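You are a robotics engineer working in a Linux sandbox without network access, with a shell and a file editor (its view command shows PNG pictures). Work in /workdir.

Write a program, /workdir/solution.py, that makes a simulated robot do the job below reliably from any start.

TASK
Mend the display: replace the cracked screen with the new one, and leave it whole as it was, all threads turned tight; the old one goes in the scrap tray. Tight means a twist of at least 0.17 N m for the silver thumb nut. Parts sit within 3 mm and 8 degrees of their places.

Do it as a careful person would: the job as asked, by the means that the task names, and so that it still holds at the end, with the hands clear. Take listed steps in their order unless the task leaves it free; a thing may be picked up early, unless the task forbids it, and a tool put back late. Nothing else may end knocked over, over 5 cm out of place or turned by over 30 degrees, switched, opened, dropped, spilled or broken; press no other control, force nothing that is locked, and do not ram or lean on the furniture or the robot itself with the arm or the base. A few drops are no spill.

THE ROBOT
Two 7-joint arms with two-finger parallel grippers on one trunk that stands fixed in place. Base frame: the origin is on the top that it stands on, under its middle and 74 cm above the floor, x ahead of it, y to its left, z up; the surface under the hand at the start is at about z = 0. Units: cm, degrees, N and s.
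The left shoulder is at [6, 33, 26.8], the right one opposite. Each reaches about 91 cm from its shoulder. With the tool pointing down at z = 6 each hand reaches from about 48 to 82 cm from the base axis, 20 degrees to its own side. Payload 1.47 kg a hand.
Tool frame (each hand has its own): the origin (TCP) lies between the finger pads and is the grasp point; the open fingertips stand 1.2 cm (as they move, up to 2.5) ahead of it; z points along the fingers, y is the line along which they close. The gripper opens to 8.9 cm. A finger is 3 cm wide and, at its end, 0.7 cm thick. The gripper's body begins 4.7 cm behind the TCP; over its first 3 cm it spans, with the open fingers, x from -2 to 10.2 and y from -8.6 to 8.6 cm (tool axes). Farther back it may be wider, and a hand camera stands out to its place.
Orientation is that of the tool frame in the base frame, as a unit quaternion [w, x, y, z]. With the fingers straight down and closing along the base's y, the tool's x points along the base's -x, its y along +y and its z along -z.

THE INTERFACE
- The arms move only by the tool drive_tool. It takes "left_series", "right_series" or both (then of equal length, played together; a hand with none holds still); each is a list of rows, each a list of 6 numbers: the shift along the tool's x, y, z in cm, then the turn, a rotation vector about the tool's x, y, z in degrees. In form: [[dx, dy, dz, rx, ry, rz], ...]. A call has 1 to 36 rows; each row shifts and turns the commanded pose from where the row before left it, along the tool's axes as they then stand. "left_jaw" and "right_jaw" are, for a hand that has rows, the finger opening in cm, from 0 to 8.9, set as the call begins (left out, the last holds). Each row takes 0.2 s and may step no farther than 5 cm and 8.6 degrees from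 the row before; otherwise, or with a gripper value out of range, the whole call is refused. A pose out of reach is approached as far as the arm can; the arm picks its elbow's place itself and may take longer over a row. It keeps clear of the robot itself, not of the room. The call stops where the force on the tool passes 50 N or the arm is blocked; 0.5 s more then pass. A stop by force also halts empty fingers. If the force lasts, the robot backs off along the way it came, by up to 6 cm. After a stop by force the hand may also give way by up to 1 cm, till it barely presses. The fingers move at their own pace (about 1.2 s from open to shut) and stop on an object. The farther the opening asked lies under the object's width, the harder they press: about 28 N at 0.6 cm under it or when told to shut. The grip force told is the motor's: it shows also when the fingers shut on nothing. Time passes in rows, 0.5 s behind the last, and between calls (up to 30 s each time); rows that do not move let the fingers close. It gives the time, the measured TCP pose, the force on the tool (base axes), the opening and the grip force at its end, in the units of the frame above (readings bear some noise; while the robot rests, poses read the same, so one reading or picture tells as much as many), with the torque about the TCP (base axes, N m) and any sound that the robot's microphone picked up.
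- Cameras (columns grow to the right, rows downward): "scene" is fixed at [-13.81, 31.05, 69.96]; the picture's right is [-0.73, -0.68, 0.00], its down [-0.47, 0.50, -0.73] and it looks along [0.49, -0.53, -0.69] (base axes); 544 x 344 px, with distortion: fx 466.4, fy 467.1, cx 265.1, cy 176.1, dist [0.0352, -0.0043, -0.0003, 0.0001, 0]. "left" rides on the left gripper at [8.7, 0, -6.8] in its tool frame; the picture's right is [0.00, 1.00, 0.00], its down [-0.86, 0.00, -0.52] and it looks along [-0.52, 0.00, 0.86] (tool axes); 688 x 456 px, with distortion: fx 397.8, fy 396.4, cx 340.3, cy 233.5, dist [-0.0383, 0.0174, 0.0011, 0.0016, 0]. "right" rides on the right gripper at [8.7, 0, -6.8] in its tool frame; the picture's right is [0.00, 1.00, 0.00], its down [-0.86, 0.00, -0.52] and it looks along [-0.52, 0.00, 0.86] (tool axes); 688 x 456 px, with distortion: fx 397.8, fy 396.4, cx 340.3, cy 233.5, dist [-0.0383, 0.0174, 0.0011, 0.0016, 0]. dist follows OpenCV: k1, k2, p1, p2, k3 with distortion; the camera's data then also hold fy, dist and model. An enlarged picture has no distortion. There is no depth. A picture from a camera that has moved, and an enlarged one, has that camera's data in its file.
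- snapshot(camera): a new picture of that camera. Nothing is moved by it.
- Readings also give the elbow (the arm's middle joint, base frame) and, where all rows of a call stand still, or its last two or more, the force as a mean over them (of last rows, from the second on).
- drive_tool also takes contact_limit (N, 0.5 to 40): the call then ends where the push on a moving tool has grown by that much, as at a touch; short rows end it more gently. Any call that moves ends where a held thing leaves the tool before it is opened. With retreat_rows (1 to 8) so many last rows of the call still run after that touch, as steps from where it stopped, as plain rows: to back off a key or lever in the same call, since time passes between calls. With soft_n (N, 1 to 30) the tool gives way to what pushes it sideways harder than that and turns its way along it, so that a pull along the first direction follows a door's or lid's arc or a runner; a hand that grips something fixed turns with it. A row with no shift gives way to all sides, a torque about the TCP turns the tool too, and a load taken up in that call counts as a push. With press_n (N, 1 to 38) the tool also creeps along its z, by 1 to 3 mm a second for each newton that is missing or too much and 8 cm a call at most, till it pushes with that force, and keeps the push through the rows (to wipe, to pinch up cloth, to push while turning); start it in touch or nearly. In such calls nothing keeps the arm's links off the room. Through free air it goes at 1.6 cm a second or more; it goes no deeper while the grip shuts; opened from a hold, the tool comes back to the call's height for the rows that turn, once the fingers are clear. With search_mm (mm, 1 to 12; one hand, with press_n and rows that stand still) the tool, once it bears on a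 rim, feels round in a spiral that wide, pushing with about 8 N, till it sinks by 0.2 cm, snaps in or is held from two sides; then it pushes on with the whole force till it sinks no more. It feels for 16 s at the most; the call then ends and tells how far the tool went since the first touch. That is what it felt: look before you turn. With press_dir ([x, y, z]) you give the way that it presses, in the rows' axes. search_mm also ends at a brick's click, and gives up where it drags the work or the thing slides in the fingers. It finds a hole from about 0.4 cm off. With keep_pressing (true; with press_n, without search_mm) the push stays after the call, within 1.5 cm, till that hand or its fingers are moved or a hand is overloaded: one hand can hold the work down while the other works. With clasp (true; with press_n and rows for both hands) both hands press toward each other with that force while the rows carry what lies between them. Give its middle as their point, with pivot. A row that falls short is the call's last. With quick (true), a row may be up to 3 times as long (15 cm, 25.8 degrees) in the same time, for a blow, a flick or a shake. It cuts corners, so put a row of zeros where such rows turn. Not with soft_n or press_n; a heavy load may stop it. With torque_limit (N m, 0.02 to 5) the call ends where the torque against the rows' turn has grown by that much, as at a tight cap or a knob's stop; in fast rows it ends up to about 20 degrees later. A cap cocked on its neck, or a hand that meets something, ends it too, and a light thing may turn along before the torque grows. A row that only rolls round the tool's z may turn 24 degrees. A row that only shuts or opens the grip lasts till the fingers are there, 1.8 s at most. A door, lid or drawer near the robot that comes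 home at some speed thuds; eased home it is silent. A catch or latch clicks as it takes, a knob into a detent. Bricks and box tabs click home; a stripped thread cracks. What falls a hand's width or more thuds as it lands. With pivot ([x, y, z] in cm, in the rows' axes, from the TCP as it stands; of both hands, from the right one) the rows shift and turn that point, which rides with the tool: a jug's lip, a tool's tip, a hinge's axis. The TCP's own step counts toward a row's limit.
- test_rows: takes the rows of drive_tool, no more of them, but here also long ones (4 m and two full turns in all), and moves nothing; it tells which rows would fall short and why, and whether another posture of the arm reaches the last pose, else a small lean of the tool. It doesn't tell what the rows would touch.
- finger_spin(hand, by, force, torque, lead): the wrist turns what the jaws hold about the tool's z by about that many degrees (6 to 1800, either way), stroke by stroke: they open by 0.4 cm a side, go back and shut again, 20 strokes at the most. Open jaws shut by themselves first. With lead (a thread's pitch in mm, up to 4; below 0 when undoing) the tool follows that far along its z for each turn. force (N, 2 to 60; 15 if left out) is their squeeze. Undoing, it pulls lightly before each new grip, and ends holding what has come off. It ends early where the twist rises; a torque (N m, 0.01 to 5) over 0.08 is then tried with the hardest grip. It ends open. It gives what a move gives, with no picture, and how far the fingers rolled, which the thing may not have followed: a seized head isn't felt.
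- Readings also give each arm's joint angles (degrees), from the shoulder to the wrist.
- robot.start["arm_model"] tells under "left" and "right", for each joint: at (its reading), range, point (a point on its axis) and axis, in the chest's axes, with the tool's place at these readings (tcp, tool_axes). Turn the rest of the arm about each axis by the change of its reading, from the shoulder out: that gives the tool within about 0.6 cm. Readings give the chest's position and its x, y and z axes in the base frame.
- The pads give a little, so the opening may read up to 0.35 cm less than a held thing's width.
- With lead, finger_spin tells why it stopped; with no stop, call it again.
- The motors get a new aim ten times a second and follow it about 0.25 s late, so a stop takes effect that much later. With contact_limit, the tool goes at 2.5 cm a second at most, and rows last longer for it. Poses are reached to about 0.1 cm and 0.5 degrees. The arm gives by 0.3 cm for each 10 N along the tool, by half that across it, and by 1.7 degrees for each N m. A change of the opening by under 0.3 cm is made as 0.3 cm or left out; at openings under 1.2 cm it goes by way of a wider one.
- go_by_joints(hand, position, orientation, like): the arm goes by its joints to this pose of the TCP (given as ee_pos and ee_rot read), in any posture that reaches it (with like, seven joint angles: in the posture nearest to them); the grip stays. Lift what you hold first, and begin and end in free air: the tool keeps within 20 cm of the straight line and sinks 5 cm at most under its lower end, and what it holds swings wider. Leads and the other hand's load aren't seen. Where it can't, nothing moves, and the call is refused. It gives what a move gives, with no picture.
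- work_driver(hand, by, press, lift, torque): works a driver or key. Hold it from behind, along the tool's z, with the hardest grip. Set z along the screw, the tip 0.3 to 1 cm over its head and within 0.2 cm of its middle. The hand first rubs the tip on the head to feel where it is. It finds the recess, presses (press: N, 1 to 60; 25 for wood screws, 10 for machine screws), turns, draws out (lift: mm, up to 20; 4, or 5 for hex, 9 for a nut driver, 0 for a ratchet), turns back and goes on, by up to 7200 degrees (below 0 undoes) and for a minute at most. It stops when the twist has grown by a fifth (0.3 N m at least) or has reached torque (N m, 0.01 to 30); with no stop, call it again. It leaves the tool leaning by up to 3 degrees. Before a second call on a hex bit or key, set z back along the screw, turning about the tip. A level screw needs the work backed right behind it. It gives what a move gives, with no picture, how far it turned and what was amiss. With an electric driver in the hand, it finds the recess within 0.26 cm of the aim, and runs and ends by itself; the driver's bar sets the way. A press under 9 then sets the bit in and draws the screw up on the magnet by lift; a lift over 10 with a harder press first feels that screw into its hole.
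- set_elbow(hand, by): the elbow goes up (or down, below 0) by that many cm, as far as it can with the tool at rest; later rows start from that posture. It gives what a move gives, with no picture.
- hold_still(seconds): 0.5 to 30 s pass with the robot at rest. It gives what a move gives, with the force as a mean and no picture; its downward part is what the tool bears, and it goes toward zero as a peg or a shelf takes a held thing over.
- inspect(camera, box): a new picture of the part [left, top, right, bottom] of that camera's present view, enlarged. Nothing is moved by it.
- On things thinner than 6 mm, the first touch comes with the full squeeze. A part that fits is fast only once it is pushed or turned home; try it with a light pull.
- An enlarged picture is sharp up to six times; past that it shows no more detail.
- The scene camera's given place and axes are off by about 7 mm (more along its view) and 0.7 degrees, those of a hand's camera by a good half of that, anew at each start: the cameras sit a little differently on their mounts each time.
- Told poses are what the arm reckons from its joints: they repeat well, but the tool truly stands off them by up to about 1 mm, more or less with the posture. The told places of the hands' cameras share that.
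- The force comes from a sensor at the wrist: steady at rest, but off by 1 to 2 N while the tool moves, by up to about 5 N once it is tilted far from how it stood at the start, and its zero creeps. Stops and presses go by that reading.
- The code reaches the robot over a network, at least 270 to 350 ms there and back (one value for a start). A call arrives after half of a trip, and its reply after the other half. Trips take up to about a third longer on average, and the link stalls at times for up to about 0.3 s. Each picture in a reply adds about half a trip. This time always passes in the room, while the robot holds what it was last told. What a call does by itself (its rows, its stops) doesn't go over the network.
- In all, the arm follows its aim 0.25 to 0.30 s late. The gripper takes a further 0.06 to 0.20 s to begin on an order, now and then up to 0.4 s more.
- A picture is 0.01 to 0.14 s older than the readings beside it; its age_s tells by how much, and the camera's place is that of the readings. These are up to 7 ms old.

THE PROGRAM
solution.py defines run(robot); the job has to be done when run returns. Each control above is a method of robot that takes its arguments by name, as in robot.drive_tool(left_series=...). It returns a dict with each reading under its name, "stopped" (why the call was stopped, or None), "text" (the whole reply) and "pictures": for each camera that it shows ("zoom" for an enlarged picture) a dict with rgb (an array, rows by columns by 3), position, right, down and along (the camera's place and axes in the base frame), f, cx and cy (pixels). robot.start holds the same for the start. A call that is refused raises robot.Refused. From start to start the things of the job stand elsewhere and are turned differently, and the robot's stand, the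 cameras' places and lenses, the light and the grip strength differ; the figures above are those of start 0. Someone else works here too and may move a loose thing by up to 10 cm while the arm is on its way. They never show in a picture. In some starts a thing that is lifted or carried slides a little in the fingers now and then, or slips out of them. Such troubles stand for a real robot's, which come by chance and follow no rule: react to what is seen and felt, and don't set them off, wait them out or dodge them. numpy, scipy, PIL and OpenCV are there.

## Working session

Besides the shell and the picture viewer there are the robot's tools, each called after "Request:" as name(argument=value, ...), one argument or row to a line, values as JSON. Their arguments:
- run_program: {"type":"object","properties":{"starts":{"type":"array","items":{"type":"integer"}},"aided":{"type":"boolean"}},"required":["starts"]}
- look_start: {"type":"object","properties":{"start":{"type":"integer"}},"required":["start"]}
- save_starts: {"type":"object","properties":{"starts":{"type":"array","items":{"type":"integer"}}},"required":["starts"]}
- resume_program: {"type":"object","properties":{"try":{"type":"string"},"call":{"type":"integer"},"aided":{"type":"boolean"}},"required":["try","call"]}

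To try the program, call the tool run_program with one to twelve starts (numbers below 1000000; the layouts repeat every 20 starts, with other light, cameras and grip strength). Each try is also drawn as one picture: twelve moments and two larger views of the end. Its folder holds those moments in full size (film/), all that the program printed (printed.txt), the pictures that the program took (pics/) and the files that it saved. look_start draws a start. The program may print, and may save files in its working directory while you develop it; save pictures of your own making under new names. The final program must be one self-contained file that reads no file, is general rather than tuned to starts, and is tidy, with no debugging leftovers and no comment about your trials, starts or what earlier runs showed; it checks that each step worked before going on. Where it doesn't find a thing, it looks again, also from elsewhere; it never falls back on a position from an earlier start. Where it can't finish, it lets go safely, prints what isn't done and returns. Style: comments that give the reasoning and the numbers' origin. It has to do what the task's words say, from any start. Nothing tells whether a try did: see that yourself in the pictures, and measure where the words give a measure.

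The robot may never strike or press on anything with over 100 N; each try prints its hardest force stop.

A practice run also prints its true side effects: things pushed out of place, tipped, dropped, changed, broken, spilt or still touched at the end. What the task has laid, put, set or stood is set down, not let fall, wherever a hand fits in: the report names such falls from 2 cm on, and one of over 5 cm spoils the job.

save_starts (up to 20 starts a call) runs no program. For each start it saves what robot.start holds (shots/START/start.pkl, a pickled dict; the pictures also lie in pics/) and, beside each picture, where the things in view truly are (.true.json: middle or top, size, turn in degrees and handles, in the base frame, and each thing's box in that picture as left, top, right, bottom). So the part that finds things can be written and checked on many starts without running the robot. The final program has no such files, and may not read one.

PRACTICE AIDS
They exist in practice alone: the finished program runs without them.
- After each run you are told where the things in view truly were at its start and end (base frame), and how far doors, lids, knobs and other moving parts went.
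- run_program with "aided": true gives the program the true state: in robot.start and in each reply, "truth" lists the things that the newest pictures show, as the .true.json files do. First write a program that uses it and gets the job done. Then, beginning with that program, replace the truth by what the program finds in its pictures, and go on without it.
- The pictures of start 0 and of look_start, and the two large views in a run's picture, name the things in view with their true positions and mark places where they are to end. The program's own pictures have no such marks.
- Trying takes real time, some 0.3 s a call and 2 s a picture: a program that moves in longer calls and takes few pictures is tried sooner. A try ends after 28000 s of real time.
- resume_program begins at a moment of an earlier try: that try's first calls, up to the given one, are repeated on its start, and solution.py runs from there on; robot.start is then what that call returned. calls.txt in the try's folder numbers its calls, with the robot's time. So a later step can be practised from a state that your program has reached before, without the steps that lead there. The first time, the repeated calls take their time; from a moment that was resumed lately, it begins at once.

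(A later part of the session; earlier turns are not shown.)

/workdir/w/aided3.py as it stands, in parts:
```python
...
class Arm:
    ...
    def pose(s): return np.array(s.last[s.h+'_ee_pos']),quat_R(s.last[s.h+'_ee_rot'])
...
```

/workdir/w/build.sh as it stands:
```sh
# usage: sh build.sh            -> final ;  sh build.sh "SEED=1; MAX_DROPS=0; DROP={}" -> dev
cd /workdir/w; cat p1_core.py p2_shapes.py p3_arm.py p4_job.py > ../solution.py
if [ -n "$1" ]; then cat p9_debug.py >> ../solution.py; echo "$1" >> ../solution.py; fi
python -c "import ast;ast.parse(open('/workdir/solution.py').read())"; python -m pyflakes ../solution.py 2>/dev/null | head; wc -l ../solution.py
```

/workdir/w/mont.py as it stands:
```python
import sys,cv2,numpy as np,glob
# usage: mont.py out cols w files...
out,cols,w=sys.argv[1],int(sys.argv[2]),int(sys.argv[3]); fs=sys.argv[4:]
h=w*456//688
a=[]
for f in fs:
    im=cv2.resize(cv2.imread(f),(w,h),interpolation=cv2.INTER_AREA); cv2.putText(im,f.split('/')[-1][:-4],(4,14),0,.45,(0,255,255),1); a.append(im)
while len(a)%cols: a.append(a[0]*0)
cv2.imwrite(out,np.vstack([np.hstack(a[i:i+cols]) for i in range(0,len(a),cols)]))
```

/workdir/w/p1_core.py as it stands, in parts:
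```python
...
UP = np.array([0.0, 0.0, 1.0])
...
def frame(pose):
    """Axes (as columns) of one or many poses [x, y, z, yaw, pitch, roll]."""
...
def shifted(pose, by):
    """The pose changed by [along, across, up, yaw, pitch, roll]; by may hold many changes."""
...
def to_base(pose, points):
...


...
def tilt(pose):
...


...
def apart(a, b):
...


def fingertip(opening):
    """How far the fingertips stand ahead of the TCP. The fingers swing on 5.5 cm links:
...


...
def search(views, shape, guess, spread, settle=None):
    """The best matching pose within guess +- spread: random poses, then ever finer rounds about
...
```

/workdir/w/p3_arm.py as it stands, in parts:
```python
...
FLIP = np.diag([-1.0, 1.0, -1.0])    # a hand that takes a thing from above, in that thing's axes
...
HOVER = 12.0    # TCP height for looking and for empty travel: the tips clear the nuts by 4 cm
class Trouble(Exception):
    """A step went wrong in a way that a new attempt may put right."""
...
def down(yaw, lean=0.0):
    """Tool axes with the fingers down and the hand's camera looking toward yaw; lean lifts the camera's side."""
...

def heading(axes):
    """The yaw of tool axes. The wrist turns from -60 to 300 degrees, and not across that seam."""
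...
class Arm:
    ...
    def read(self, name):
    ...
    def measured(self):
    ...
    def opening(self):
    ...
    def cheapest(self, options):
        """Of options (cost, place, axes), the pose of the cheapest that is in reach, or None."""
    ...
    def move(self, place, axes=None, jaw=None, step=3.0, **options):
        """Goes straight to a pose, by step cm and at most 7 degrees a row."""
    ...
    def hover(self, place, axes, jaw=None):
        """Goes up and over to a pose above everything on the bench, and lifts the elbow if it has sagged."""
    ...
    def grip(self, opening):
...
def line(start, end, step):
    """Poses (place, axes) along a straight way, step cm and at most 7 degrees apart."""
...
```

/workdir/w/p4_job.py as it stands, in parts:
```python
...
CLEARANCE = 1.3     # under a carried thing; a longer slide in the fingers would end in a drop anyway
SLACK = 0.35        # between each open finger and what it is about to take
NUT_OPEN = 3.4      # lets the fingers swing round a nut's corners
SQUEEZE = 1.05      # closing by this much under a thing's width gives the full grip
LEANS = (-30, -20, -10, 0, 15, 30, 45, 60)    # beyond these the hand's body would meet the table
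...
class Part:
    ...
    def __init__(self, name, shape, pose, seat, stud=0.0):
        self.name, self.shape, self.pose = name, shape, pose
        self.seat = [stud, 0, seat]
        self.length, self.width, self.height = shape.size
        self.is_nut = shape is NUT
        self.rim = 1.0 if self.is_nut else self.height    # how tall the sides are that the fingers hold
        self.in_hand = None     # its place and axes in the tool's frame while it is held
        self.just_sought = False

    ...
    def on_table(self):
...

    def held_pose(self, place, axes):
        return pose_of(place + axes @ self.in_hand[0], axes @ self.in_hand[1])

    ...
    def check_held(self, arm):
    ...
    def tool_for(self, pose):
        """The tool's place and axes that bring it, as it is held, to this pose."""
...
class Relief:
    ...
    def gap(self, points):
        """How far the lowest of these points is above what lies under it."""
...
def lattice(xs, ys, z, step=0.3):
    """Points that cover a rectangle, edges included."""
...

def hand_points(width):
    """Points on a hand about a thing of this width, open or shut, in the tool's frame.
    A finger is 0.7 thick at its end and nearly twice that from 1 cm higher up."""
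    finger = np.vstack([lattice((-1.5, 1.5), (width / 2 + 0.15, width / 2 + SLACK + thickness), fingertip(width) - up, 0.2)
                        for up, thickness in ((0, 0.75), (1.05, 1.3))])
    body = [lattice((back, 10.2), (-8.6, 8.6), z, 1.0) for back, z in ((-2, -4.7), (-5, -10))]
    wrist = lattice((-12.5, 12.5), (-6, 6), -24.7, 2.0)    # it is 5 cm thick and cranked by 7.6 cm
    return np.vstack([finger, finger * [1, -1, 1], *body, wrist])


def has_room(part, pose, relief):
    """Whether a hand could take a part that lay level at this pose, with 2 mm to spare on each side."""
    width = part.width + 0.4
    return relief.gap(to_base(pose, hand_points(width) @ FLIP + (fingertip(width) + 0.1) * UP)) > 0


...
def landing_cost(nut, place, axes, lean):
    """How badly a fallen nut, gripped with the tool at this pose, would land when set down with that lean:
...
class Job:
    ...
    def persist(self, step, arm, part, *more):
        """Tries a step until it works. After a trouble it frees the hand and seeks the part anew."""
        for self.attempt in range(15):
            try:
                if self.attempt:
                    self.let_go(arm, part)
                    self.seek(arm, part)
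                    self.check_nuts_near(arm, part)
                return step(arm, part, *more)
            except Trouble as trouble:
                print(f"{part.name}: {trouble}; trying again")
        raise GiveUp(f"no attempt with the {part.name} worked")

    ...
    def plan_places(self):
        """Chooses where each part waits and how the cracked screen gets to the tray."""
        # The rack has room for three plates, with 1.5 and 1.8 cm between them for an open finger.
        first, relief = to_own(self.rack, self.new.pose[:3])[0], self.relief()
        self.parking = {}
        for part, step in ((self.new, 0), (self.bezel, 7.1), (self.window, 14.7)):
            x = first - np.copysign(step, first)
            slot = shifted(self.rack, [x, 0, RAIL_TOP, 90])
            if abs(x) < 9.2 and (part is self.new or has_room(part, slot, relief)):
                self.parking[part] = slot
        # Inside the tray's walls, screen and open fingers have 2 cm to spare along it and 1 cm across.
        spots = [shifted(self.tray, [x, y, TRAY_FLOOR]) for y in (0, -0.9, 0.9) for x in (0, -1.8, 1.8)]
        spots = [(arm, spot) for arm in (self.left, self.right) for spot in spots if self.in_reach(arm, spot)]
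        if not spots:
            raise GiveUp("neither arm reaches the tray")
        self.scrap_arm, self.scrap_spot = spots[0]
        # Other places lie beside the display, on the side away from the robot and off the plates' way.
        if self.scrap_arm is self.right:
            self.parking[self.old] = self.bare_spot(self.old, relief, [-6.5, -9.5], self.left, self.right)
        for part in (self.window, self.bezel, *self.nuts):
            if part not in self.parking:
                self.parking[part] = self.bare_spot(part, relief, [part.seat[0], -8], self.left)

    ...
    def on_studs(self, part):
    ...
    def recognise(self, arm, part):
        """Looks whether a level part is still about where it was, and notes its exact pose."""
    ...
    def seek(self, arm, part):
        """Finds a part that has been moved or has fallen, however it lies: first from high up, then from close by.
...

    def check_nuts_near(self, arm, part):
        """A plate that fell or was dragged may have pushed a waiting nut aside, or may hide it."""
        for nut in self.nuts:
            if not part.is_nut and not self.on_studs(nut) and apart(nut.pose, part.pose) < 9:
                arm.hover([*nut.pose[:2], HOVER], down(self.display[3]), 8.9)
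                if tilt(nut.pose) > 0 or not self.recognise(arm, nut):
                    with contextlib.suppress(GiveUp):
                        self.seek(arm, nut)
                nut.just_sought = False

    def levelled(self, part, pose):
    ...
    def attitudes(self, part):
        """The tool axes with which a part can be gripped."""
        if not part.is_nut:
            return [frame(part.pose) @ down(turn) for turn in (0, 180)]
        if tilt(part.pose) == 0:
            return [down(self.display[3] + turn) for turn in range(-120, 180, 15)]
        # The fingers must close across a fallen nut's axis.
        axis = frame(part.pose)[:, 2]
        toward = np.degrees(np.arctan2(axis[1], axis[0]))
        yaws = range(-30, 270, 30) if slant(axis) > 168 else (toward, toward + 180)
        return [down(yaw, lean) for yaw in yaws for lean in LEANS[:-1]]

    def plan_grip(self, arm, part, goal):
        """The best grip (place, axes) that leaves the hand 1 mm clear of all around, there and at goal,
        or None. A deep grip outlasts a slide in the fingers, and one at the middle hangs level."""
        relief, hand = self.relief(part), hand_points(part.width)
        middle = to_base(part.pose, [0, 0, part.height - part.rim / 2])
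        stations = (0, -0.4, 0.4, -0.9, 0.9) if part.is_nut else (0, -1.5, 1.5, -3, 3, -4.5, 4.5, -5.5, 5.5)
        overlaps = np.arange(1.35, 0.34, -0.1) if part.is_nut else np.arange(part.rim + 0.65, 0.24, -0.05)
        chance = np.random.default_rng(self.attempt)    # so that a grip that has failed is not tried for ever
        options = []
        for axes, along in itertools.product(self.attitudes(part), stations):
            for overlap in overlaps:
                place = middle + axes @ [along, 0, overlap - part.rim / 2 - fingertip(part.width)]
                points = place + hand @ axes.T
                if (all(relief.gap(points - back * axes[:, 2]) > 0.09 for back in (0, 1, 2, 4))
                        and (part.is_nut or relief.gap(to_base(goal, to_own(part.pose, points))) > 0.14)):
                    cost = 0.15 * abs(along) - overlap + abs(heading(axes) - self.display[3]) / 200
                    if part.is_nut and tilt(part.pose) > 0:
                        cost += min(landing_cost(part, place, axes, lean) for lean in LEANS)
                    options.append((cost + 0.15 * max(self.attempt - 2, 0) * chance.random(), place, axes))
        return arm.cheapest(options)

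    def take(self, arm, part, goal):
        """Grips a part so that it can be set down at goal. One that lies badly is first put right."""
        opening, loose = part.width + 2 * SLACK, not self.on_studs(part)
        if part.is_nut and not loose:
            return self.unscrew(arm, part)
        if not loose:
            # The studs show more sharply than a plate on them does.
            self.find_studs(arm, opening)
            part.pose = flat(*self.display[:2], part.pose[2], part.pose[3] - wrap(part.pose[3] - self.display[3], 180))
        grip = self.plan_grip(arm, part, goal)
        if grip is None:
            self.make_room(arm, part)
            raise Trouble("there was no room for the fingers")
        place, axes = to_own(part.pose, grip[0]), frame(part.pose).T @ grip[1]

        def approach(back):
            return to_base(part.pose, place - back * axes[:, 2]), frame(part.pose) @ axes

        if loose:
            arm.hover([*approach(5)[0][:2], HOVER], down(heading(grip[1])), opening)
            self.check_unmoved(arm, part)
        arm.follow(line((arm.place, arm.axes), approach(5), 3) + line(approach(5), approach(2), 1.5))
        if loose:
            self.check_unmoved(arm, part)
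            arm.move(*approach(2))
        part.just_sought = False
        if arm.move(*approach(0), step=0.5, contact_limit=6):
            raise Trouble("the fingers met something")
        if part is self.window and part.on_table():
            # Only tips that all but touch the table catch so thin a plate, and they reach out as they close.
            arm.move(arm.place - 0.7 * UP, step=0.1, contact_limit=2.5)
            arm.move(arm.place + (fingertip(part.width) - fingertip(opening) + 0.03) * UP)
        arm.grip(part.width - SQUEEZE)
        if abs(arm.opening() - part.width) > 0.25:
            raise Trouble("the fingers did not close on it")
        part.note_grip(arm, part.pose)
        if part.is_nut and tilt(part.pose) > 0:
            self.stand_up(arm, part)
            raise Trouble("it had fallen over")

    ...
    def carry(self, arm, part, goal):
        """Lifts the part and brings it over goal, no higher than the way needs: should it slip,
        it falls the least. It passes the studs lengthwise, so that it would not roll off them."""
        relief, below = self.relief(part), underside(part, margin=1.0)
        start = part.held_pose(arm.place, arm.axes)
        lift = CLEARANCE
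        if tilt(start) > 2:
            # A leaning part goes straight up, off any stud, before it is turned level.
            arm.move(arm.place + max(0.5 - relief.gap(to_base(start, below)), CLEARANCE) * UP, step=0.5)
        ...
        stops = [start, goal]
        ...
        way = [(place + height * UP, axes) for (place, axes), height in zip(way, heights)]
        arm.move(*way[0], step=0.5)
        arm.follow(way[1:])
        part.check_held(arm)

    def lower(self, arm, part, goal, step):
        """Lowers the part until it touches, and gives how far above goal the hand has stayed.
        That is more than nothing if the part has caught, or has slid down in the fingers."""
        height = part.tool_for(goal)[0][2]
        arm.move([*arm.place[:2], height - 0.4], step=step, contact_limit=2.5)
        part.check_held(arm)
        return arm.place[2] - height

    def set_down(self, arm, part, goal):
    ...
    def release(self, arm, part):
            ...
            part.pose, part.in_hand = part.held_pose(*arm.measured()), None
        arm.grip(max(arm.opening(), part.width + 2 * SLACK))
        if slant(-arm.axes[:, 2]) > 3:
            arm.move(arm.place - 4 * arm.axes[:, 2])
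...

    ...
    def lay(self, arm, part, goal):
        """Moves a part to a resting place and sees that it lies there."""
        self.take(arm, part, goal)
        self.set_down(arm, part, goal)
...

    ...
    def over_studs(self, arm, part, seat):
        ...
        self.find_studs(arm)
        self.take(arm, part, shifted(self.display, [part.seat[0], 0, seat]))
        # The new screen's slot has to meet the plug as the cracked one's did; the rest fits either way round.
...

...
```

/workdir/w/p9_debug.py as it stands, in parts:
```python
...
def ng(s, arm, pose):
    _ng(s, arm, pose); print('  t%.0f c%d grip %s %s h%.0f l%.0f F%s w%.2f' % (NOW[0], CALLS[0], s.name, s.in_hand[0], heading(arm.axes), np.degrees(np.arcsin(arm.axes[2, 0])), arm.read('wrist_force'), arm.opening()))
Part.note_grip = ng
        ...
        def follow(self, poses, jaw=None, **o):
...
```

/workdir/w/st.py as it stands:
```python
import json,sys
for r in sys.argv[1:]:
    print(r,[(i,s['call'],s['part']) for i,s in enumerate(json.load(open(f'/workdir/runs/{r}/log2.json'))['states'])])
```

```bash
cd /workdir/runs; grep -v '^ *\.*$' 054_start54/printed.txt | sed -e 's/  */ /g' | cut -c1-220 | grep -E "plan_places|window|WINDOW|!!" | sed -n 1,26p; grep -E "grip window" 054_start54/printed.txt
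```

```text
 t54 c30 plan_places left [ 26.79 -33.86 0.4 180.08] [array([19.5 , 2.46, 1.2 ]), array([19.5 , -4.64, 1.2 ]), array([ 19.5 , -12.24, 1.2 ]), array([-5.6, -8. , 0. ]), array([ 5.6, -8. , 0. ])]
 t292 c129 grip window [-0. 0. 1.57] h90 l0 F[-0.1 0.3 0.6] w5.60
 t305 c133 lower window 0.01
 #14 recognise WINDOW [35.13 5.61 1.2 89.88 0. 0. ] q0.97
 t308 c136 lay window 
 #23 recognise WINDOW [35.11 5.61 1.2 89.87 0. 0. ] q0.97
 #24 recognise WINDOW [35.1 5.65 1.2 90.04 0. 0. ] q0.90
window: the fingers met something; trying again
 #27 seek WINDOW [35.1 5.63 1.2 89.95 0. 0. ] q0.94 15s
 #27 seek WINDOW [ 23.25 -12.04 2.42 90.97 -9.7 -0.97] q0.46 LOW 6s
 #27 seek WINDOW [35.09 5.63 1.23 89.94 0.04 1.49] q0.95 12s
 #30 seek WINDOW [35.13 5.63 1.19 89.99 -0.04 0.15] q0.94 5s
 t442 c218 SOUGHT window EST [35.13 5.63 1.4 ] yaw 90 tilt 0
 #32 recognise WINDOW [35.11 5.61 1.2 89.86 0. 0. ] q0.96
 #33 recognise WINDOW [35.1 5.65 1.2 90.04 0. 0. ] q0.90
window: the fingers met something; trying again
 #36 seek WINDOW [35.11 5.61 1.2 89.92 0. 0. ] q0.94 11s
 #36 seek WINDOW [ 23.14 -12.09 3.24 90.18 -2.87 -0.03] q0.43 LOW 8s
 #36 seek WINDOW [35.1 5.61 1.26 89.93 -0.23 1.95] q0.95 15s
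 #39 seek WINDOW [35.12 5.61 1.18 89.98 -0.05 -0.27] q0.94 5s
 t519 c262 SOUGHT window EST [35.12 5.61 1.4 ] yaw 90 tilt 0
 #41 recognise WINDOW [35.1 5.61 1.2 89.89 0. 0. ] q0.96
 #42 recognise WINDOW [35.11 5.64 1.2 90.12 0. 0. ] q0.87
window: the fingers met something; trying again
 #45 seek WINDOW [35.1 5.62 1.2 89.95 0. 0. ] q0.94 12s
 #45 seek WINDOW [ 23.23 -12.57 2.47 90.34 -3.68 -0.18] q0.35 LOW 8s
  t292 c129 grip window [-0.    0.    1.57] h90 l0 F[-0.1  0.3  0.6] w5.60
  t1423 c795 grip window [-0.02  0.    2.2 ] h90 l0 F[-2.2  0.2  3.1] w5.60
```

```bash
cd /workdir/runs; grep -v '^ *\.*$' 054_start55/printed.txt | sed -e 's/  */ /g' | cut -c1-200 | grep -vE "#.* seek" | sed -n '/grip bezel/,/grip new/p' | head -70; cd 054_start51; ls pics/*left.png | sed -n '39,46p'; python /workdir/w/mont.py /workdir/w/a.png 2 688 $(ls pics/*left.png | sed -n '40,43p')
```

```text
 t265 c112 grip bezel [0.04 0. 2. ] h90 l0 F[-0.6 0.2 -0.2] w6.00
 t276 c116 lower bezel -0.01
 #12 recognise BEZEL [32.77 0.45 1.2 89.46 0. 0. ] q0.87
 t279 c119 lay bezel 
 #13 find_studs STUDS [ 28.14 -18.91 0. 89.49 0. 0. ] q0.94
 t289 c126 grip window [ 0.03 -0. 2.19] h89 l0 F[-1.7 0.5 0.7] w5.61
 !! t294 c128 stopped in row 13 (left hand): the held thing left the tool; the commanded pose is now the measured one
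window: it slipped out of the fingers; trying again
 t347 c158 SOUGHT window EST [34.7 -2.7 2.2] yaw 90 tilt 0
 #20 recognise WINDOW [34.7 -2.71 2. 89.68 0. 0. ] q0.92
 #21 recognise WINDOW [34.71 -2.71 2. 89.84 0. 0. ] q0.91
 !! t361 c167 stopped in row 1 (left hand): the held thing left the tool; the commanded pose is now the measured one
window: it slipped out of the fingers; trying again
 t421 c199 SOUGHT window EST [36.52 -2.88 2.05] yaw 90 tilt 14
window: the fingers did not close on it; trying again
 t496 c238 SOUGHT window EST [35.92 -2.91 2.15] yaw 91 tilt 15
window: the fingers did not close on it; trying again
 t569 c276 SOUGHT window EST [35.51 -2.99 2.21] yaw 91 tilt 16
window: the fingers did not close on it; trying again
 t642 c315 SOUGHT window EST [35.75 -3.43 2.07] yaw 99 tilt 14
window: the fingers did not close on it; trying again
 t713 c354 SOUGHT window EST [35.42 -3.55 2.09] yaw 96 tilt 14
window: the fingers did not close on it; trying again
 t789 c394 SOUGHT window EST [35. -3.63 2.12] yaw 91 tilt 15
window: the fingers did not close on it; trying again
 t866 c432 SOUGHT window EST [35.12 -3.62 2.08] yaw 88 tilt 14
 t879 c439 grip window [-1.53 0. 2.22] h89 l-2 F[-0.1 -0.4 1.1] w5.64
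 t890 c444 lower window 0.03
 #64 recognise WINDOW [40.33 0.38 1.2 89.33 0. 0. ] q0.95
 t893 c447 lay window 
 #65 scrap SCREEN [ 28.25 -18.94 2.2 89.66 0. 0. ] q0.98
 #65 scrap SCREEN [ 28.25 -18.94 2.2 269.65 0. 0. ] q0.72 LOW
 #66 find_studs STUDS [ 28.15 -18.93 0. 89.56 0. 0. ] q0.90
 t905 c457 grip cracked screen [-0.04 -0. 2.52] h90 l-0 F[-0.4 -0.2 0.7] w5.19
 t917 c461 lower cracked screen -0.01
 #67 recognise SCREEN [ 37.53 -25.63 0. 89.32 0. 0. ] q1.00
 t920 c464 lay cracked screen 
 #69 calibrate SCREEN [ 37.85 -25.28 1.28 89.71 0. 0. ] q0.99
 #70 calibrate SCREEN [ 37.98 -25.71 1.28 89.63 0. 0. ] q0.95
 #71 calibrate SCREEN [ 37.54 -26.25 1.28 89.63 0. 0. ] q0.98
 #72 calibrate SCREEN [ 37.81 -26.14 1.36 89.68 0. 0. ] q0.97
 #73 calibrate SCREEN [ 37.8 -26.08 1.24 89.66 0. 0. ] q0.93
 t950 c488 calibrate [ 37.41 -25.68 0. 89.67 0. 0. ] [-0.35 0.21 0.44 -0.38 -0.08 -0.02] [ 0.33 -0.4 1.31 -0.28 0.15 0.05]
 #74 recognise SCREEN [ 37.41 -25.7 0. 89.65 0. 0. ] q0.95
 #75 recognise SCREEN [ 37.46 -25.72 0. 89.69 0. 0. ] q0.91
 t962 c498 grip cracked screen [0.02 0. 2.44] h90 l0 F[-0.1 0.1 -0.1] w5.19
 t975 c502 lower cracked screen 0.01
 #76 recognise SCREEN [ 31.3 -39.24 0.4 179.26 0. 0. ] q0.99
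 t978 c505 lay cracked screen 
 #77 find_studs STUDS [ 28.12 -18.93 0. 89.58 0. 0. ] q0.83
 #78 recognise SCREEN [25.35 0.53 1.2 91.48 0. 0. ] q0.94
 #79 recognise SCREEN [25.36 0.55 1.2 91.47 0. 0. ] q0.93
new screen: the fingers met something; trying again
 t1068 c561 SOUGHT new screen EST [25.34 0.51 1.6 ] yaw 91 tilt 0
 #88 find_studs STUDS [ 28.15 -18.92 0. 89.57 0. 0. ] q0.90
 #89 recognise SCREEN [25.33 0.55 1.2 91.41 0. 0. ] q0.97
 #90 recognise SCREEN [25.35 0.55 1.2 91.41 0. 0. ] q0.94
new screen: the fingers met something; trying again
 t1161 c614 SOUGHT new screen EST [25.35 0.53 1.6 ] yaw 91 tilt 0
 #99 find_studs STUDS [ 28.13 -18.93 0. 89.61 0. 0. ] q0.88
 #100 recognise SCREEN [25.35 0.54 1.2 91.41 0. 0. ] q0.95
 #101 recognise SCREEN [25.36 0.55 1.2 91.42 0. 0. ] q0.95
new screen: the fingers met something; trying again
 t1256 c668 SOUGHT new screen EST [25.36 0.52 1.6 ] yaw 91 tilt 0
 #110 find_studs STUDS [ 28.1 -18.94 0. 89.6 0. 0. ] q0.90
 #111 recognise SCREEN [25.36 0.54 1.2 91.4 0. 0. ] q0.95
 #112 recognise SCREEN [25.34 0.54 1.2 91.4 0. 0. ] q0.94
 t1279 c681 grip new screen [-0.02 -0. 2.51] h91 l0 F[-0.4 0. 0.5] w5.19
 t1342 c722 grip bezel [-0. -0. 1.5] h80 l0 F[-0.3 0. 0.6] w6.00
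 t1351 c726 lower bezel 1.66
pics/307_left.png
pics/322_left.png
pics/326_left.png
pics/331_left.png
pics/335_left.png
pics/341_left.png
pics/345_left.png
pics/350_left.png
```

View /workdir/w/a.png

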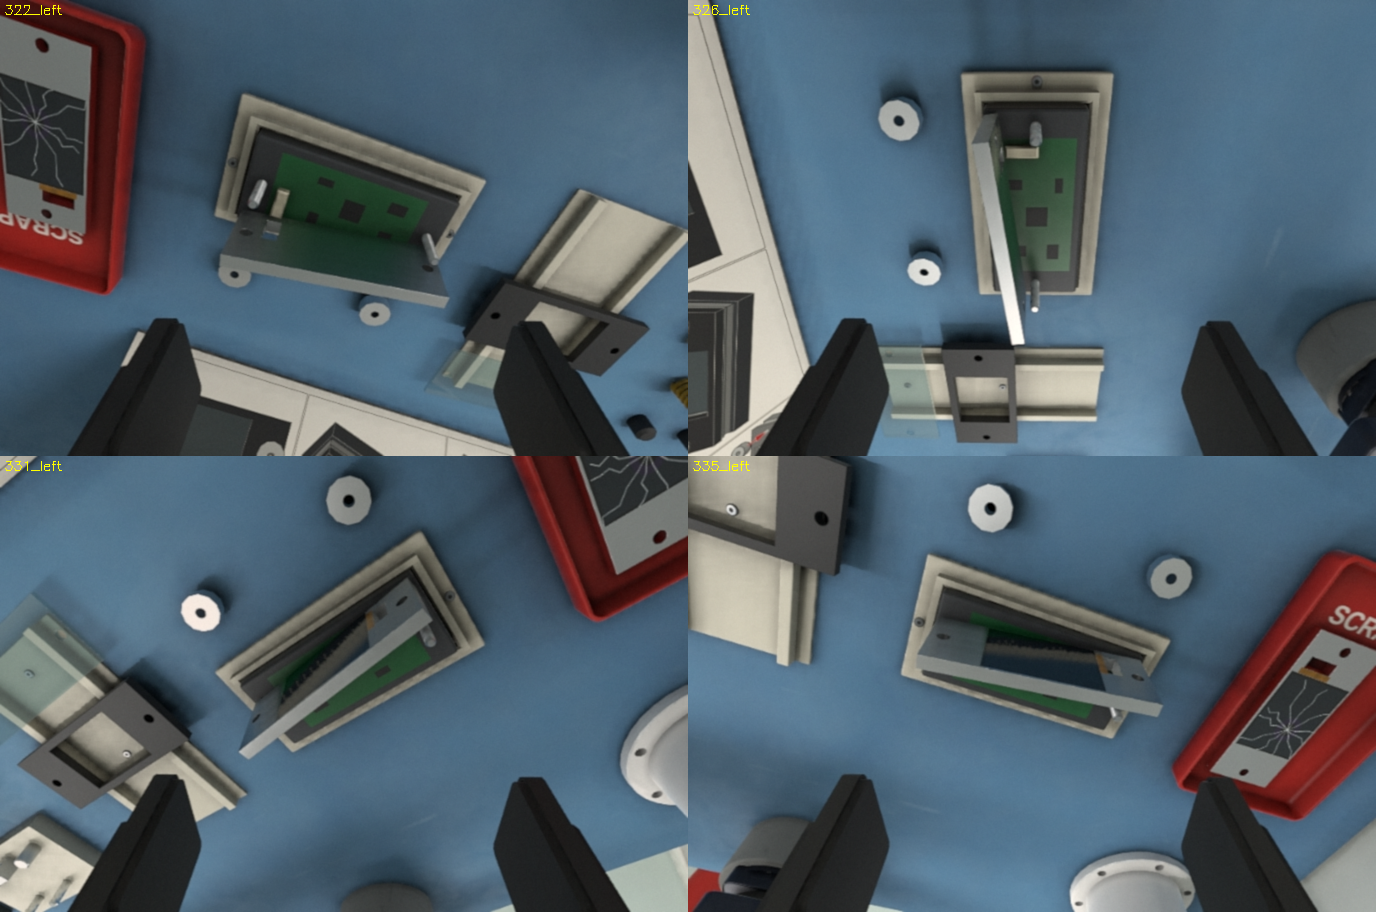

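```bash
cd /workdir/runs; python - <<'E'
import glob,re,collections
n=collections.Counter(); seen=set()
for f in sorted(glob.glob('0[1-5][0-9]_*/printed.txt')):
    L=open(f).read().split('\n'); last=None; ev=[]
    for i,l in enumerate(L):
        m=re.search(r't(\d+) c(\d+) grip (.*?) \[(.*?)\]',l)
        if m: last=(int(m.group(1)),m.group(3),float(m.group(4).split()[2])); n[m.group(3).split()[-1],round(last[2]*2)/2]+=1
        if 'DROPPED' in l: last=None
        m=re.search(r'!! t(\d+) c\d+ stopped in row (\d+).*left the tool',l)
        if m and last and not any('DROPPED' in x for x in L[i:i+3]): ev.append('OUT %s z%.2f +%ds'%(last[1],last[2],int(m.group(1))-last[0]))
        m=re.search(r't(\d+) c\d+ lower (.*) (-?[\d.]+)$',l)
        if m and last and 0.2<float(m.group(3))<1.4: ev.append('slide %s z%.2f %s'%(last[1],last[2],m.group(3)))
    if ev: print(f[:11].strip('/p'),' | '.join(ev))
print(sorted(n.items()))
E
grep -h "trying again" 036*/printed.txt | sort | uniq -c
```

```text
027_start10 slide second nut z2.72 0.25
027_start11 slide bezel z1.52 0.53 | slide bezel z1.52 0.56
027_start13 slide first nut z2.70 0.24
027_start14 slide second nut z2.72 0.25
027_start15 slide bezel z1.48 0.53
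027_start18 slide window z1.64 0.26 | slide bezel z1.55 0.29 | slide bezel z1.55 0.27
027_start2 slide window z1.60 0.70
027_start3 slide second nut z2.70 0.30
027_start4 slide second nut z2.69 0.28
027_start5 slide second nut z2.74 0.22
028_start0 slide first nut z2.84 0.27
028_start12 slide second nut z2.70 0.23
028_start16 OUT second nut z1.33 +2s
028_start8 slide second nut z2.98 0.41
035_start19 slide second nut z2.72 0.23
035_start3 slide second nut z2.69 0.25
035_start7 OUT new screen z2.46 +4s | slide new screen z2.61 0.30 | slide first nut z2.72 0.29
050_start2 slide window z2.31 0.33
051_start0 slide window z2.06 0.22
054_start51 OUT cracked screen z2.43 +2s | OUT cracked screen z2.52 +6s | OUT new screen z2.50 +8s
054_start55 OUT window z2.19 +5s | OUT window z2.19 +72s
054_start57 slide second nut z2.71 0.25
054_start59 slide second nut z2.69 0.29
054_start65 slide second nut z2.67 0.28
[(('bezel', 1.5), 59), (('bezel', 2.0), 12), (('nut', 1.5), 21), (('nut', 2.0), 2), (('nut', 2.5), 70), (('nut', 3.0), 93), (('nut', 3.5), 1), (('nut', 4.0), 1), (('screen', 2.5), 92), (('window', 1.5), 68), (('window', 2.0), 11), (('window', 2.5), 3)]
      5 bezel: the fingers met something; trying again
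      1 cracked screen: it slipped out of the fingers; trying again
      1 new screen: it slipped out of the fingers; trying again
      2 second nut: it is not where it was; trying again
```

```bash
cd /workdir/w; python st.py 054_start54 | cut -c1-120; sed -n 176,192p ../runs/054_start54/calls.txt; python resume2.py "
def show(t): print(t, arm.measured()[0], arm.opening(), arm.read('wrist_force'), arm.read('wrist_torque'), arm.read('joint angles'), arm.ended)
part.pose = flat(35.11, 5.62, 1.2, 90)
for yaw, dx, jaw in ((90, 0, 6.3), (90, -0.15, 6.3), (90, 0.15, 6.3), (90, 0, 5.95)):
    arm.hover([35.11 + dx, 5.62, 12], down(yaw), jaw); arm.move([35.11 + dx, 5.62, 4.8]); arm.weight()
    arm.move([35.11 + dx, 5.62, 2.75], step=0.2, contact_limit=3); show('down'); arm.weight(); arm.look(); robot.snapshot(camera='scene')
" 054_start54:0
```

```text
054_start54 [(0, 190, 'window'), (1, 234, 'window'), (2, 278, 'window'), (3, 322, 'window'), (4, 366, 'window'), (5, 408
176 374.9 s drive_tool
177 376.1 s go_by_joints
178 376.4 s snapshot
179 377.2 s test_rows
180 377.5 s test_rows
181 379.9 s drive_tool
182 381.3 s go_by_joints
183 381.6 s snapshot
184 383.7 s drive_tool
185 384.0 s snapshot
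186 385.5 s drive_tool
187 387.4 s drive_tool
188 388.6 s drive_tool
189 389.7 s drive_tool
190 391.2 s drive_tool
191 391.5 s test_rows
192 391.8 s test_rows
1653 ../solution.py
resume 054_start54 190 window 391.2
```

Request:
resume_program(
  try="054_start54",
  call=190,
  aided=true,
)

```text
start 54: the program ran to its end; ended at 442 s after 39 calls; force stops 0; side effects: none; picture: runs/055_start54/film.png
truly, at the start (base frame, cm): new screen middle [20.5, 5.5, 1.6], turned -87.0 degrees; clear cover window middle [23.0, -14.0, 3.2], turned -90.0 degrees; black front bezel middle [23.0, -14.0, 3.8], turned -90.0 degrees; silver thumb nut middle [23.0, -8.4, 4.9], turned -90.0 degrees; silver thumb nut middle [23.0, -19.6, 4.9], turned -90.0 degrees; cracked screen middle [23.0, -14.0, 2.6], turned -90.0 degrees; scrap tray top [26.5, -34.0, 0.4], turned -90.0 degrees; display leaflet middle [52.0, -9.6, 13.3], turned -82.0 degrees; scrap tray middle [26.5, -34.0, 1.1], turned -90.0 degrees; panel back case middle [23.0, -14.0, 2.9], turned -90.0 degrees; black stop cap middle [36.5, 22.5, 0.9], turned -90.0 degrees; yellow die spring middle [30.5, 22.5, 1.9], turned -90.0 degrees
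truly, at the end (base frame, cm): new screen middle [22.9, -13.9, 2.6], turned -90.0 degrees; clear cover window middle [35.2, 5.5, 1.4], turned -90.0 degrees; black front bezel middle [27.7, 5.3, 1.6], turned -90.0 degrees; silver thumb nut middle [31.0, -8.2, 0.8], turned 23.0 degrees; silver thumb nut middle [31.0, -19.5, 0.8], turned 23.0 degrees; cracked screen middle [27.0, -33.9, 0.8], turned 0.0 degrees; scrap tray top [26.5, -34.0, 0.4], turned -90.0 degrees; display leaflet middle [52.0, -9.6, 13.3], turned -82.0 degrees; panel back case middle [22.9, -13.9, 2.9], turned -90.0 degrees; scrap tray middle [26.5, -34.0, 1.1], turned -90.0 degrees; red top plate middle [34.0, 46.5, 0.6], turned -89.0 degrees; punching die leaflet middle [53.9, 45.5, 13.3], turned -90.0 degrees
                                                                                                                                                                                                                                                                                                                                                                                                                                                                                                                                                                                                                                                                                                                                                                                                                                                                                                                                                                                                                                                                                                                                                                                                                                                                                                                                                                                                                                                                                                                                                                                                                                                                    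                                                                                                                                                                                                                                                                                                                                                                                                                                                                                                                                                                                                                                                                                                                                                                                                                                                                                                                              .
```

```bash
cd /workdir/runs/055_start54; head -16 printed.txt | cut -c1-220; ls pics; python /workdir/w/mont.py /workdir/w/a.png 2 688 $(ls pics/*left.png | head -1) $(ls pics/*scene.png | tail -1)
```

```text
      weight 0.35 z4.80 F[-0.37 -0.22 -0.35]
down [35.13  5.64  3.22] 6.32 [-0.5 -0.3  0.5] [ 0.04 -0.04  0.01] [ 49.5   9.3  -6.  143.6   2.2  27.3 -48.4] stopped in row 10 (left hand): the force on the tool changed by as much as was asked; the commanded pose now 
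      weight -0.46 z3.22 F[-0.55 -0.3   0.46]
      weight 0.05 z4.80 F[-0.4   0.06 -0.05]
down [34.98  5.59  3.25] 6.32 [-0.6  0.1  0.2] [ 0.   -0.04 -0.02] [ 41.9   9.1   1.5 143.7  -0.4  27.3 -46.3] stopped in row 10 (left hand): the force on the tool changed by as much as was asked; the commanded pose now 
      weight -0.20 z3.25 F[-0.58  0.04  0.2 ]
      weight 0.09 z4.80 F[-0.49 -0.07 -0.09]
down [35.27  5.67  2.69] 6.32 [-0.4 -0.2 -0.1] [ 0.03 -0.08  0.  ] [ 40.6  10.3   2.4 143.4  -0.9  26.4 -46.3] None
      weight 0.05 z2.75 F[-0.38 -0.16 -0.05]
      weight 0.43 z4.80 F[-0.51  0.22 -0.43]
down [35.12  5.63  2.62] 5.92 [-0.2  0.   0.2] [ 0.   -0.04  0.  ] [ 39.5  10.3   3.5 143.6  -1.4  26.3 -45.7] None
      weight -0.16 z2.62 F[-0.2   0.01  0.16]
                                                                                                                                                                                                                            
236_left.json
236_left.png
237_scene.json
237_scene.png
247_left.json
247_left.png
248_scene.json
248_scene.png
256_left.json
256_left.png
257_scene.json
257_scene.png
265_left.json
265_left.png
266_scene.json
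266_scene.png
```

View /workdir/w/a.png

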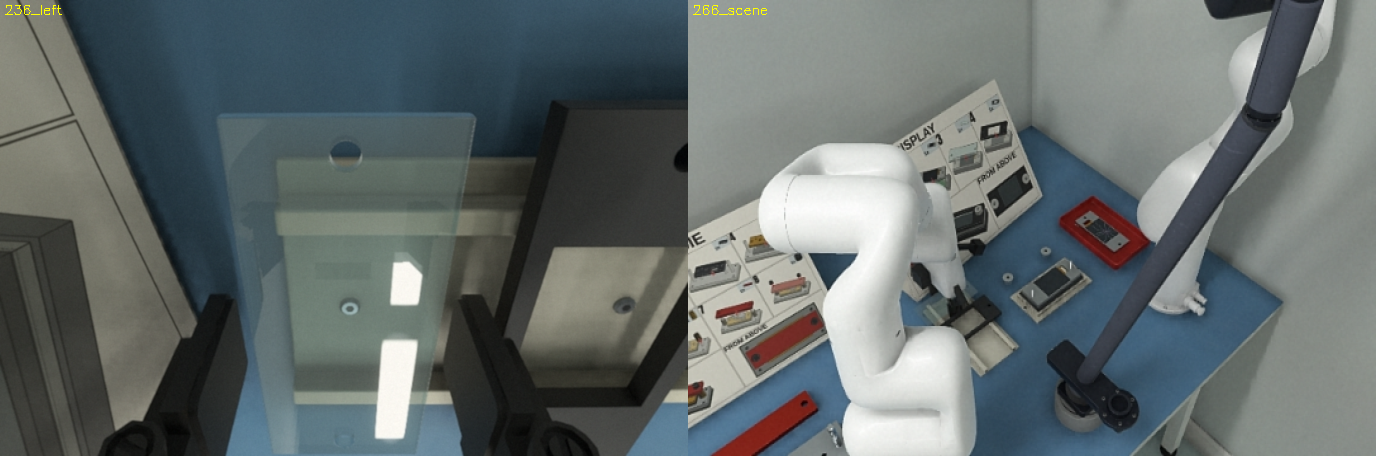

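```bash
cd /workdir/w; cp p4_job.py p4_v5.py; python - <<'E'
def sub(f, a, b):
    s = open(f).read(); assert s.count(a) == 1, (f, a, s.count(a)); open(f, 'w').write(s.replace(a, b))
F = 'p4_job.py'
sub(F, '''SLACK = 0.35        # between each open finger and what it is about to take
''', '''SLACK = 0.35        # between each open finger and what it is about to take
SNUG = 0.17         # the same once the fingers are round it: little more than their smallest step
''')
sub(F, '''        self.in_hand = None     # its place''', '''        # How far past the top of those sides the fingers reach at best; things slide by up to 0.7 in them.
        self.full_grip = 1.35 if self.is_nut else min(self.rim + 0.65, 1.25)
        self.in_hand = None     # its place''')
sub(F, '''    def held_pose(self, place, axes):
''', '''    def waist(self):
        return to_base(self.pose, [0, 0, self.height - self.rim / 2])

    def overlap(self, place, axes):
        """How far past the top of its sides the fingers reach with the tool at this pose."""
        return (place - self.waist()) @ axes[:, 2] + fingertip(self.width) + self.rim / 2

    def held_pose(self, place, axes):
''')
sub(F, '''def hand_points(width):
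    """Points on a hand about a thing of this width, open or shut, in the tool's frame.
    A finger is 0.7 thick at its end and nearly twice that from 1 cm higher up."""
    finger = np.vstack([lattice((-1.5, 1.5), (width / 2 + 0.15, width / 2 + SLACK + thickness), fingertip(width) - up, 0.2)
                        for up, thickness in ((0, 0.75), (1.05, 1.3))])
''', '''def hand_points(width, slack=SLACK):
    """Points on a hand about a thing of this width, open by slack or shut, in the tool's frame.
    A finger is 0.7 thick at its end and twice that from 0.9 higher up."""
    finger = np.vstack([lattice((-1.5, 1.5), (width / 2 + 0.15, width / 2 + slack + thick), fingertip(width) - up, 0.2)
                        for up, thick in ((0, 0.75), (0.85, 1.45))])
''')
sub(F, '''    width = part.width + 0.4
    return relief.gap(to_base(pose, hand_points(width) @ FLIP + (fingertip(width) + 0.1) * UP)) > 0
''', '''    height = fingertip(part.width) + min(part.height - 0.3, 0.5)
    return relief.gap(to_base(pose, hand_points(part.width, SLACK + 0.2) @ FLIP + height * UP)) > 0
''')
sub(F, '''        # The rack has room for three plates, with 1.5 and 1.8 cm between them for an open finger.
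''', '''        # The rack has room for three plates with 1.75 cm between them for a finger. It is filled from its
        # far end, so that no plate is carried over another.
''')
sub(F, '((self.new, 0), (self.bezel, 7.1), (self.window, 14.7))', '((self.new, 0), (self.window, 7.15), (self.bezel, 14.7))')
sub(F, '''    def check_nuts_near(self, arm, part):
        """A plate that fell or was dragged may have pushed a waiting nut aside, or may hide it."""
        for nut in self.nuts:
            if not part.is_nut and not self.on_studs(nut) and apart(nut.pose, part.pose) < 9:
                arm.hover([*nut.pose[:2], HOVER], down(self.display[3]), 8.9)
                if tilt(nut.pose) > 0 or not self.recognise(arm, nut):
                    with contextlib.suppress(GiveUp):
                        self.seek(arm, nut)
                nut.just_sought = False
''', '''    def check_neighbours(self, arm, part):
        """A plate that fell or was dragged may have pushed a waiting part aside, or may hide it."""
        for other in self.parts:
            if other is not part and not self.on_studs(other) and apart(other.pose, part.pose) < 10:
                with contextlib.suppress(Trouble, GiveUp):
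                    arm.hover([*other.pose[:2], HOVER], down(self.display[3]), 8.9)
                    if tilt(other.pose) > 0 or not self.recognise(arm, other):
                        self.seek(arm, other)
                other.just_sought = False
''')
sub(F, '''                    self.check_nuts_near(arm, part)
''', '''                    if not part.is_nut:
                        self.check_neighbours(arm, part)
''')
s = open(F).read()
a, b = s.index('    def plan_grip(self'), s.index('    def take(self')
s = s[:a] + '''    def plan_grip(self, arm, part):
        """The best pose (place, axes) for the open hand round a part, 1 mm clear of all else, or None.
        A deep grip outlasts a slide in the fingers, and one at the middle hangs level."""
        relief, hand = self.relief(part), hand_points(part.width)
        stations = (0, 0.4, 0.9) if part.is_nut else (0, 1.5, 3, 4.5, 5.5)
        chance = np.random.default_rng(self.attempt)    # so that a grip that has failed is not tried for ever
        options = []
        for axes, along in itertools.product(self.attitudes(part), np.union1d(stations, np.negative(stations))):
            for overlap in np.arange(part.full_grip, 0.24, -0.1):
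                place = part.waist() + axes @ [along, 0, overlap - part.rim / 2 - fingertip(part.width)]
                if all(relief.gap(place + (hand - back * UP) @ axes.T) > 0.09 for back in (0, 1, 2, 4)):
                    cost = 0.2 * abs(along) - overlap + abs(heading(axes) - self.display[3]) / 200
                    if part.is_nut and tilt(part.pose) > 0:
                        cost += min(landing_cost(part, place, axes, lean) for lean in LEANS)
                    options.append((cost + 0.15 * max(self.attempt - 2, 0) * chance.random(), place, axes))
        return arm.cheapest(options)

''' + s[b:]
open(F, 'w').write(s)
sub(F, '''    def take(self, arm, part, goal):
        """Grips a part so that it can be set down at goal. One that lies badly is first put right."""''', '''    def take(self, arm, part):
        """Grips a part. One that lies badly is first put right."""''')
sub(F, 'grip = self.plan_grip(arm, part, goal)', 'grip = self.plan_grip(arm, part)')
sub(F, 'self.take(arm, part, goal)', 'self.take(arm, part)')
sub(F, 'self.take(arm, part, shifted(self.display, [part.seat[0], 0, seat]))', 'self.take(arm, part)')
sub(F, '''        if arm.move(*approach(0), step=0.5, contact_limit=6):
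            raise Trouble("the fingers met something")
        if part is self.window and part.on_table():
            # Only tips that all but touch the table catch so thin a plate, and they reach out as they close.
            arm.move(arm.place - 0.7 * UP, step=0.1, contact_limit=2.5)
            arm.move(arm.place + (fingertip(part.width) - fingertip(opening) + 0.03) * UP)
        arm.grip(part.width - SQUEEZE)
''', '''        if arm.move(*approach(0), step=0.4, contact_limit=5) and part.overlap(*arm.measured()) < 0.2:
            raise Trouble("the fingers met something")
        # Drawn in, the fingers fit into narrower gaps, and they feel their way as deep as there is room.
        deeper = part.full_grip - part.overlap(arm.place, arm.axes)
        if deeper > 0.15:
            arm.move(arm.place + deeper * arm.axes[:, 2], jaw=part.width + 2 * SNUG, step=0.1, contact_limit=2.5)
        arm.grip(part.width - SQUEEZE)
''')
sub(F, '''        arm.move(*way[0], step=0.5)
        arm.follow(way[1:])
''', '''        arm.follow(line((arm.place, arm.axes), way[0], 0.5) + way)
''')
sub(F, '''        """Lowers the part until it touches, and gives how far above goal the hand has stayed.
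        That is more than nothing if the part has caught, or has slid down in the fingers."""
        height = part.tool_for(goal)[0][2]
        arm.move([*arm.place[:2], height - 0.4], step=step, contact_limit=2.5)
        part.check_held(arm)
        return arm.place[2] - height
''', '''        """Lowers the part until it, or a fingertip that reaches below it, touches. Gives how much higher
        than foreseen the hand has stayed: more than nothing if the part has caught or has slid down."""
        place, axes = part.tool_for(goal)
        arm.move([*arm.place[:2], place[2] - 0.4], step=step, contact_limit=2.5)
        part.check_held(arm)
        return arm.place[2] - place[2] + min(self.relief(part).gap(place + hand_points(part.width, 0) @ axes.T), 0)
''')
sub(F, '''        arm.grip(max(arm.opening(), part.width + 2 * SLACK))
''', '''        arm.grip(min(max(arm.opening(), part.width) + 2 * (SLACK if part.is_nut else SNUG), 8.9))
''')
E
sed -i 's/job.take(arm, part, goal)/job.take(arm, part)/' rec.txt
sed -i "s/print('  t%.0f c%d grip %s %s h%.0f l%.0f F%s w%.2f' % (NOW\[0\], CALLS\[0\], s.name, s.in_hand\[0\],/print('  t%.0f c%d grip %s %s ov%.2f h%.0f l%.0f F%s w%.2f' % (NOW[0], CALLS[0], s.name, s.in_hand[0], fingertip(s.width) + s.height - s.in_hand[0][2],/" p9_debug.py; grep -c "ov%" p9_debug.py
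sh build.sh "SEED=1; MAX_DROPS=0; DROP={}"; grep -h plan_places ../runs/054*/printed.txt | sed -e 's/array//g' -e 's/  */ /g' | cut -c1-220 | tail -4
```

```text
1
1660 ../solution.py
 t52 c27 plan_places left [ 26.76 -33.92 0.4 180.18] [([19.52, 2.5 , 1.2 ]), ([19.51, -4.6 , 1.2 ]), ([ 19.5, -12.2, 1.2]), ([-5.6, -8. , 0. ]), ([ 5.6, -8. , 0. ])]
 t56 c29 plan_places left [ 26.64 -33.82 0.4 179.49] [([19.54, 2.73, 1.2 ]), ([19.57, -4.37, 1.2 ]), ([ 19.6 , -11.97, 1.2 ]), ([-5.6, -8. , 0. ]), ([ 5.6, -8. , 0. ])]
 t55 c29 plan_places right [ 31.83 -44.32 0.4 180.66] [([19.34, 2.3 , 1.2 ]), ([19.36, -4.8 , 1.2 ]), ([ 19.38, -12.4 , 1.2 ]), ([-6.5, -9.5, 0. ]), ([ 2.4, -8. , 0. ]), ([ 6.1, -8. , 0. ])]
 t51 c29 plan_places right [ 26.82 -44.23 0.4 179.94] [([19.51, 2.55, 1.2 ]), ([19.53, -4.55, 1.2 ]), ([ 19.56, -12.15, 1.2 ]), ([-6.5, -9.5, 0. ]), ([ 2.4, -8. , 0. ]), ([ 6.1, -8. , 0. ])]
```

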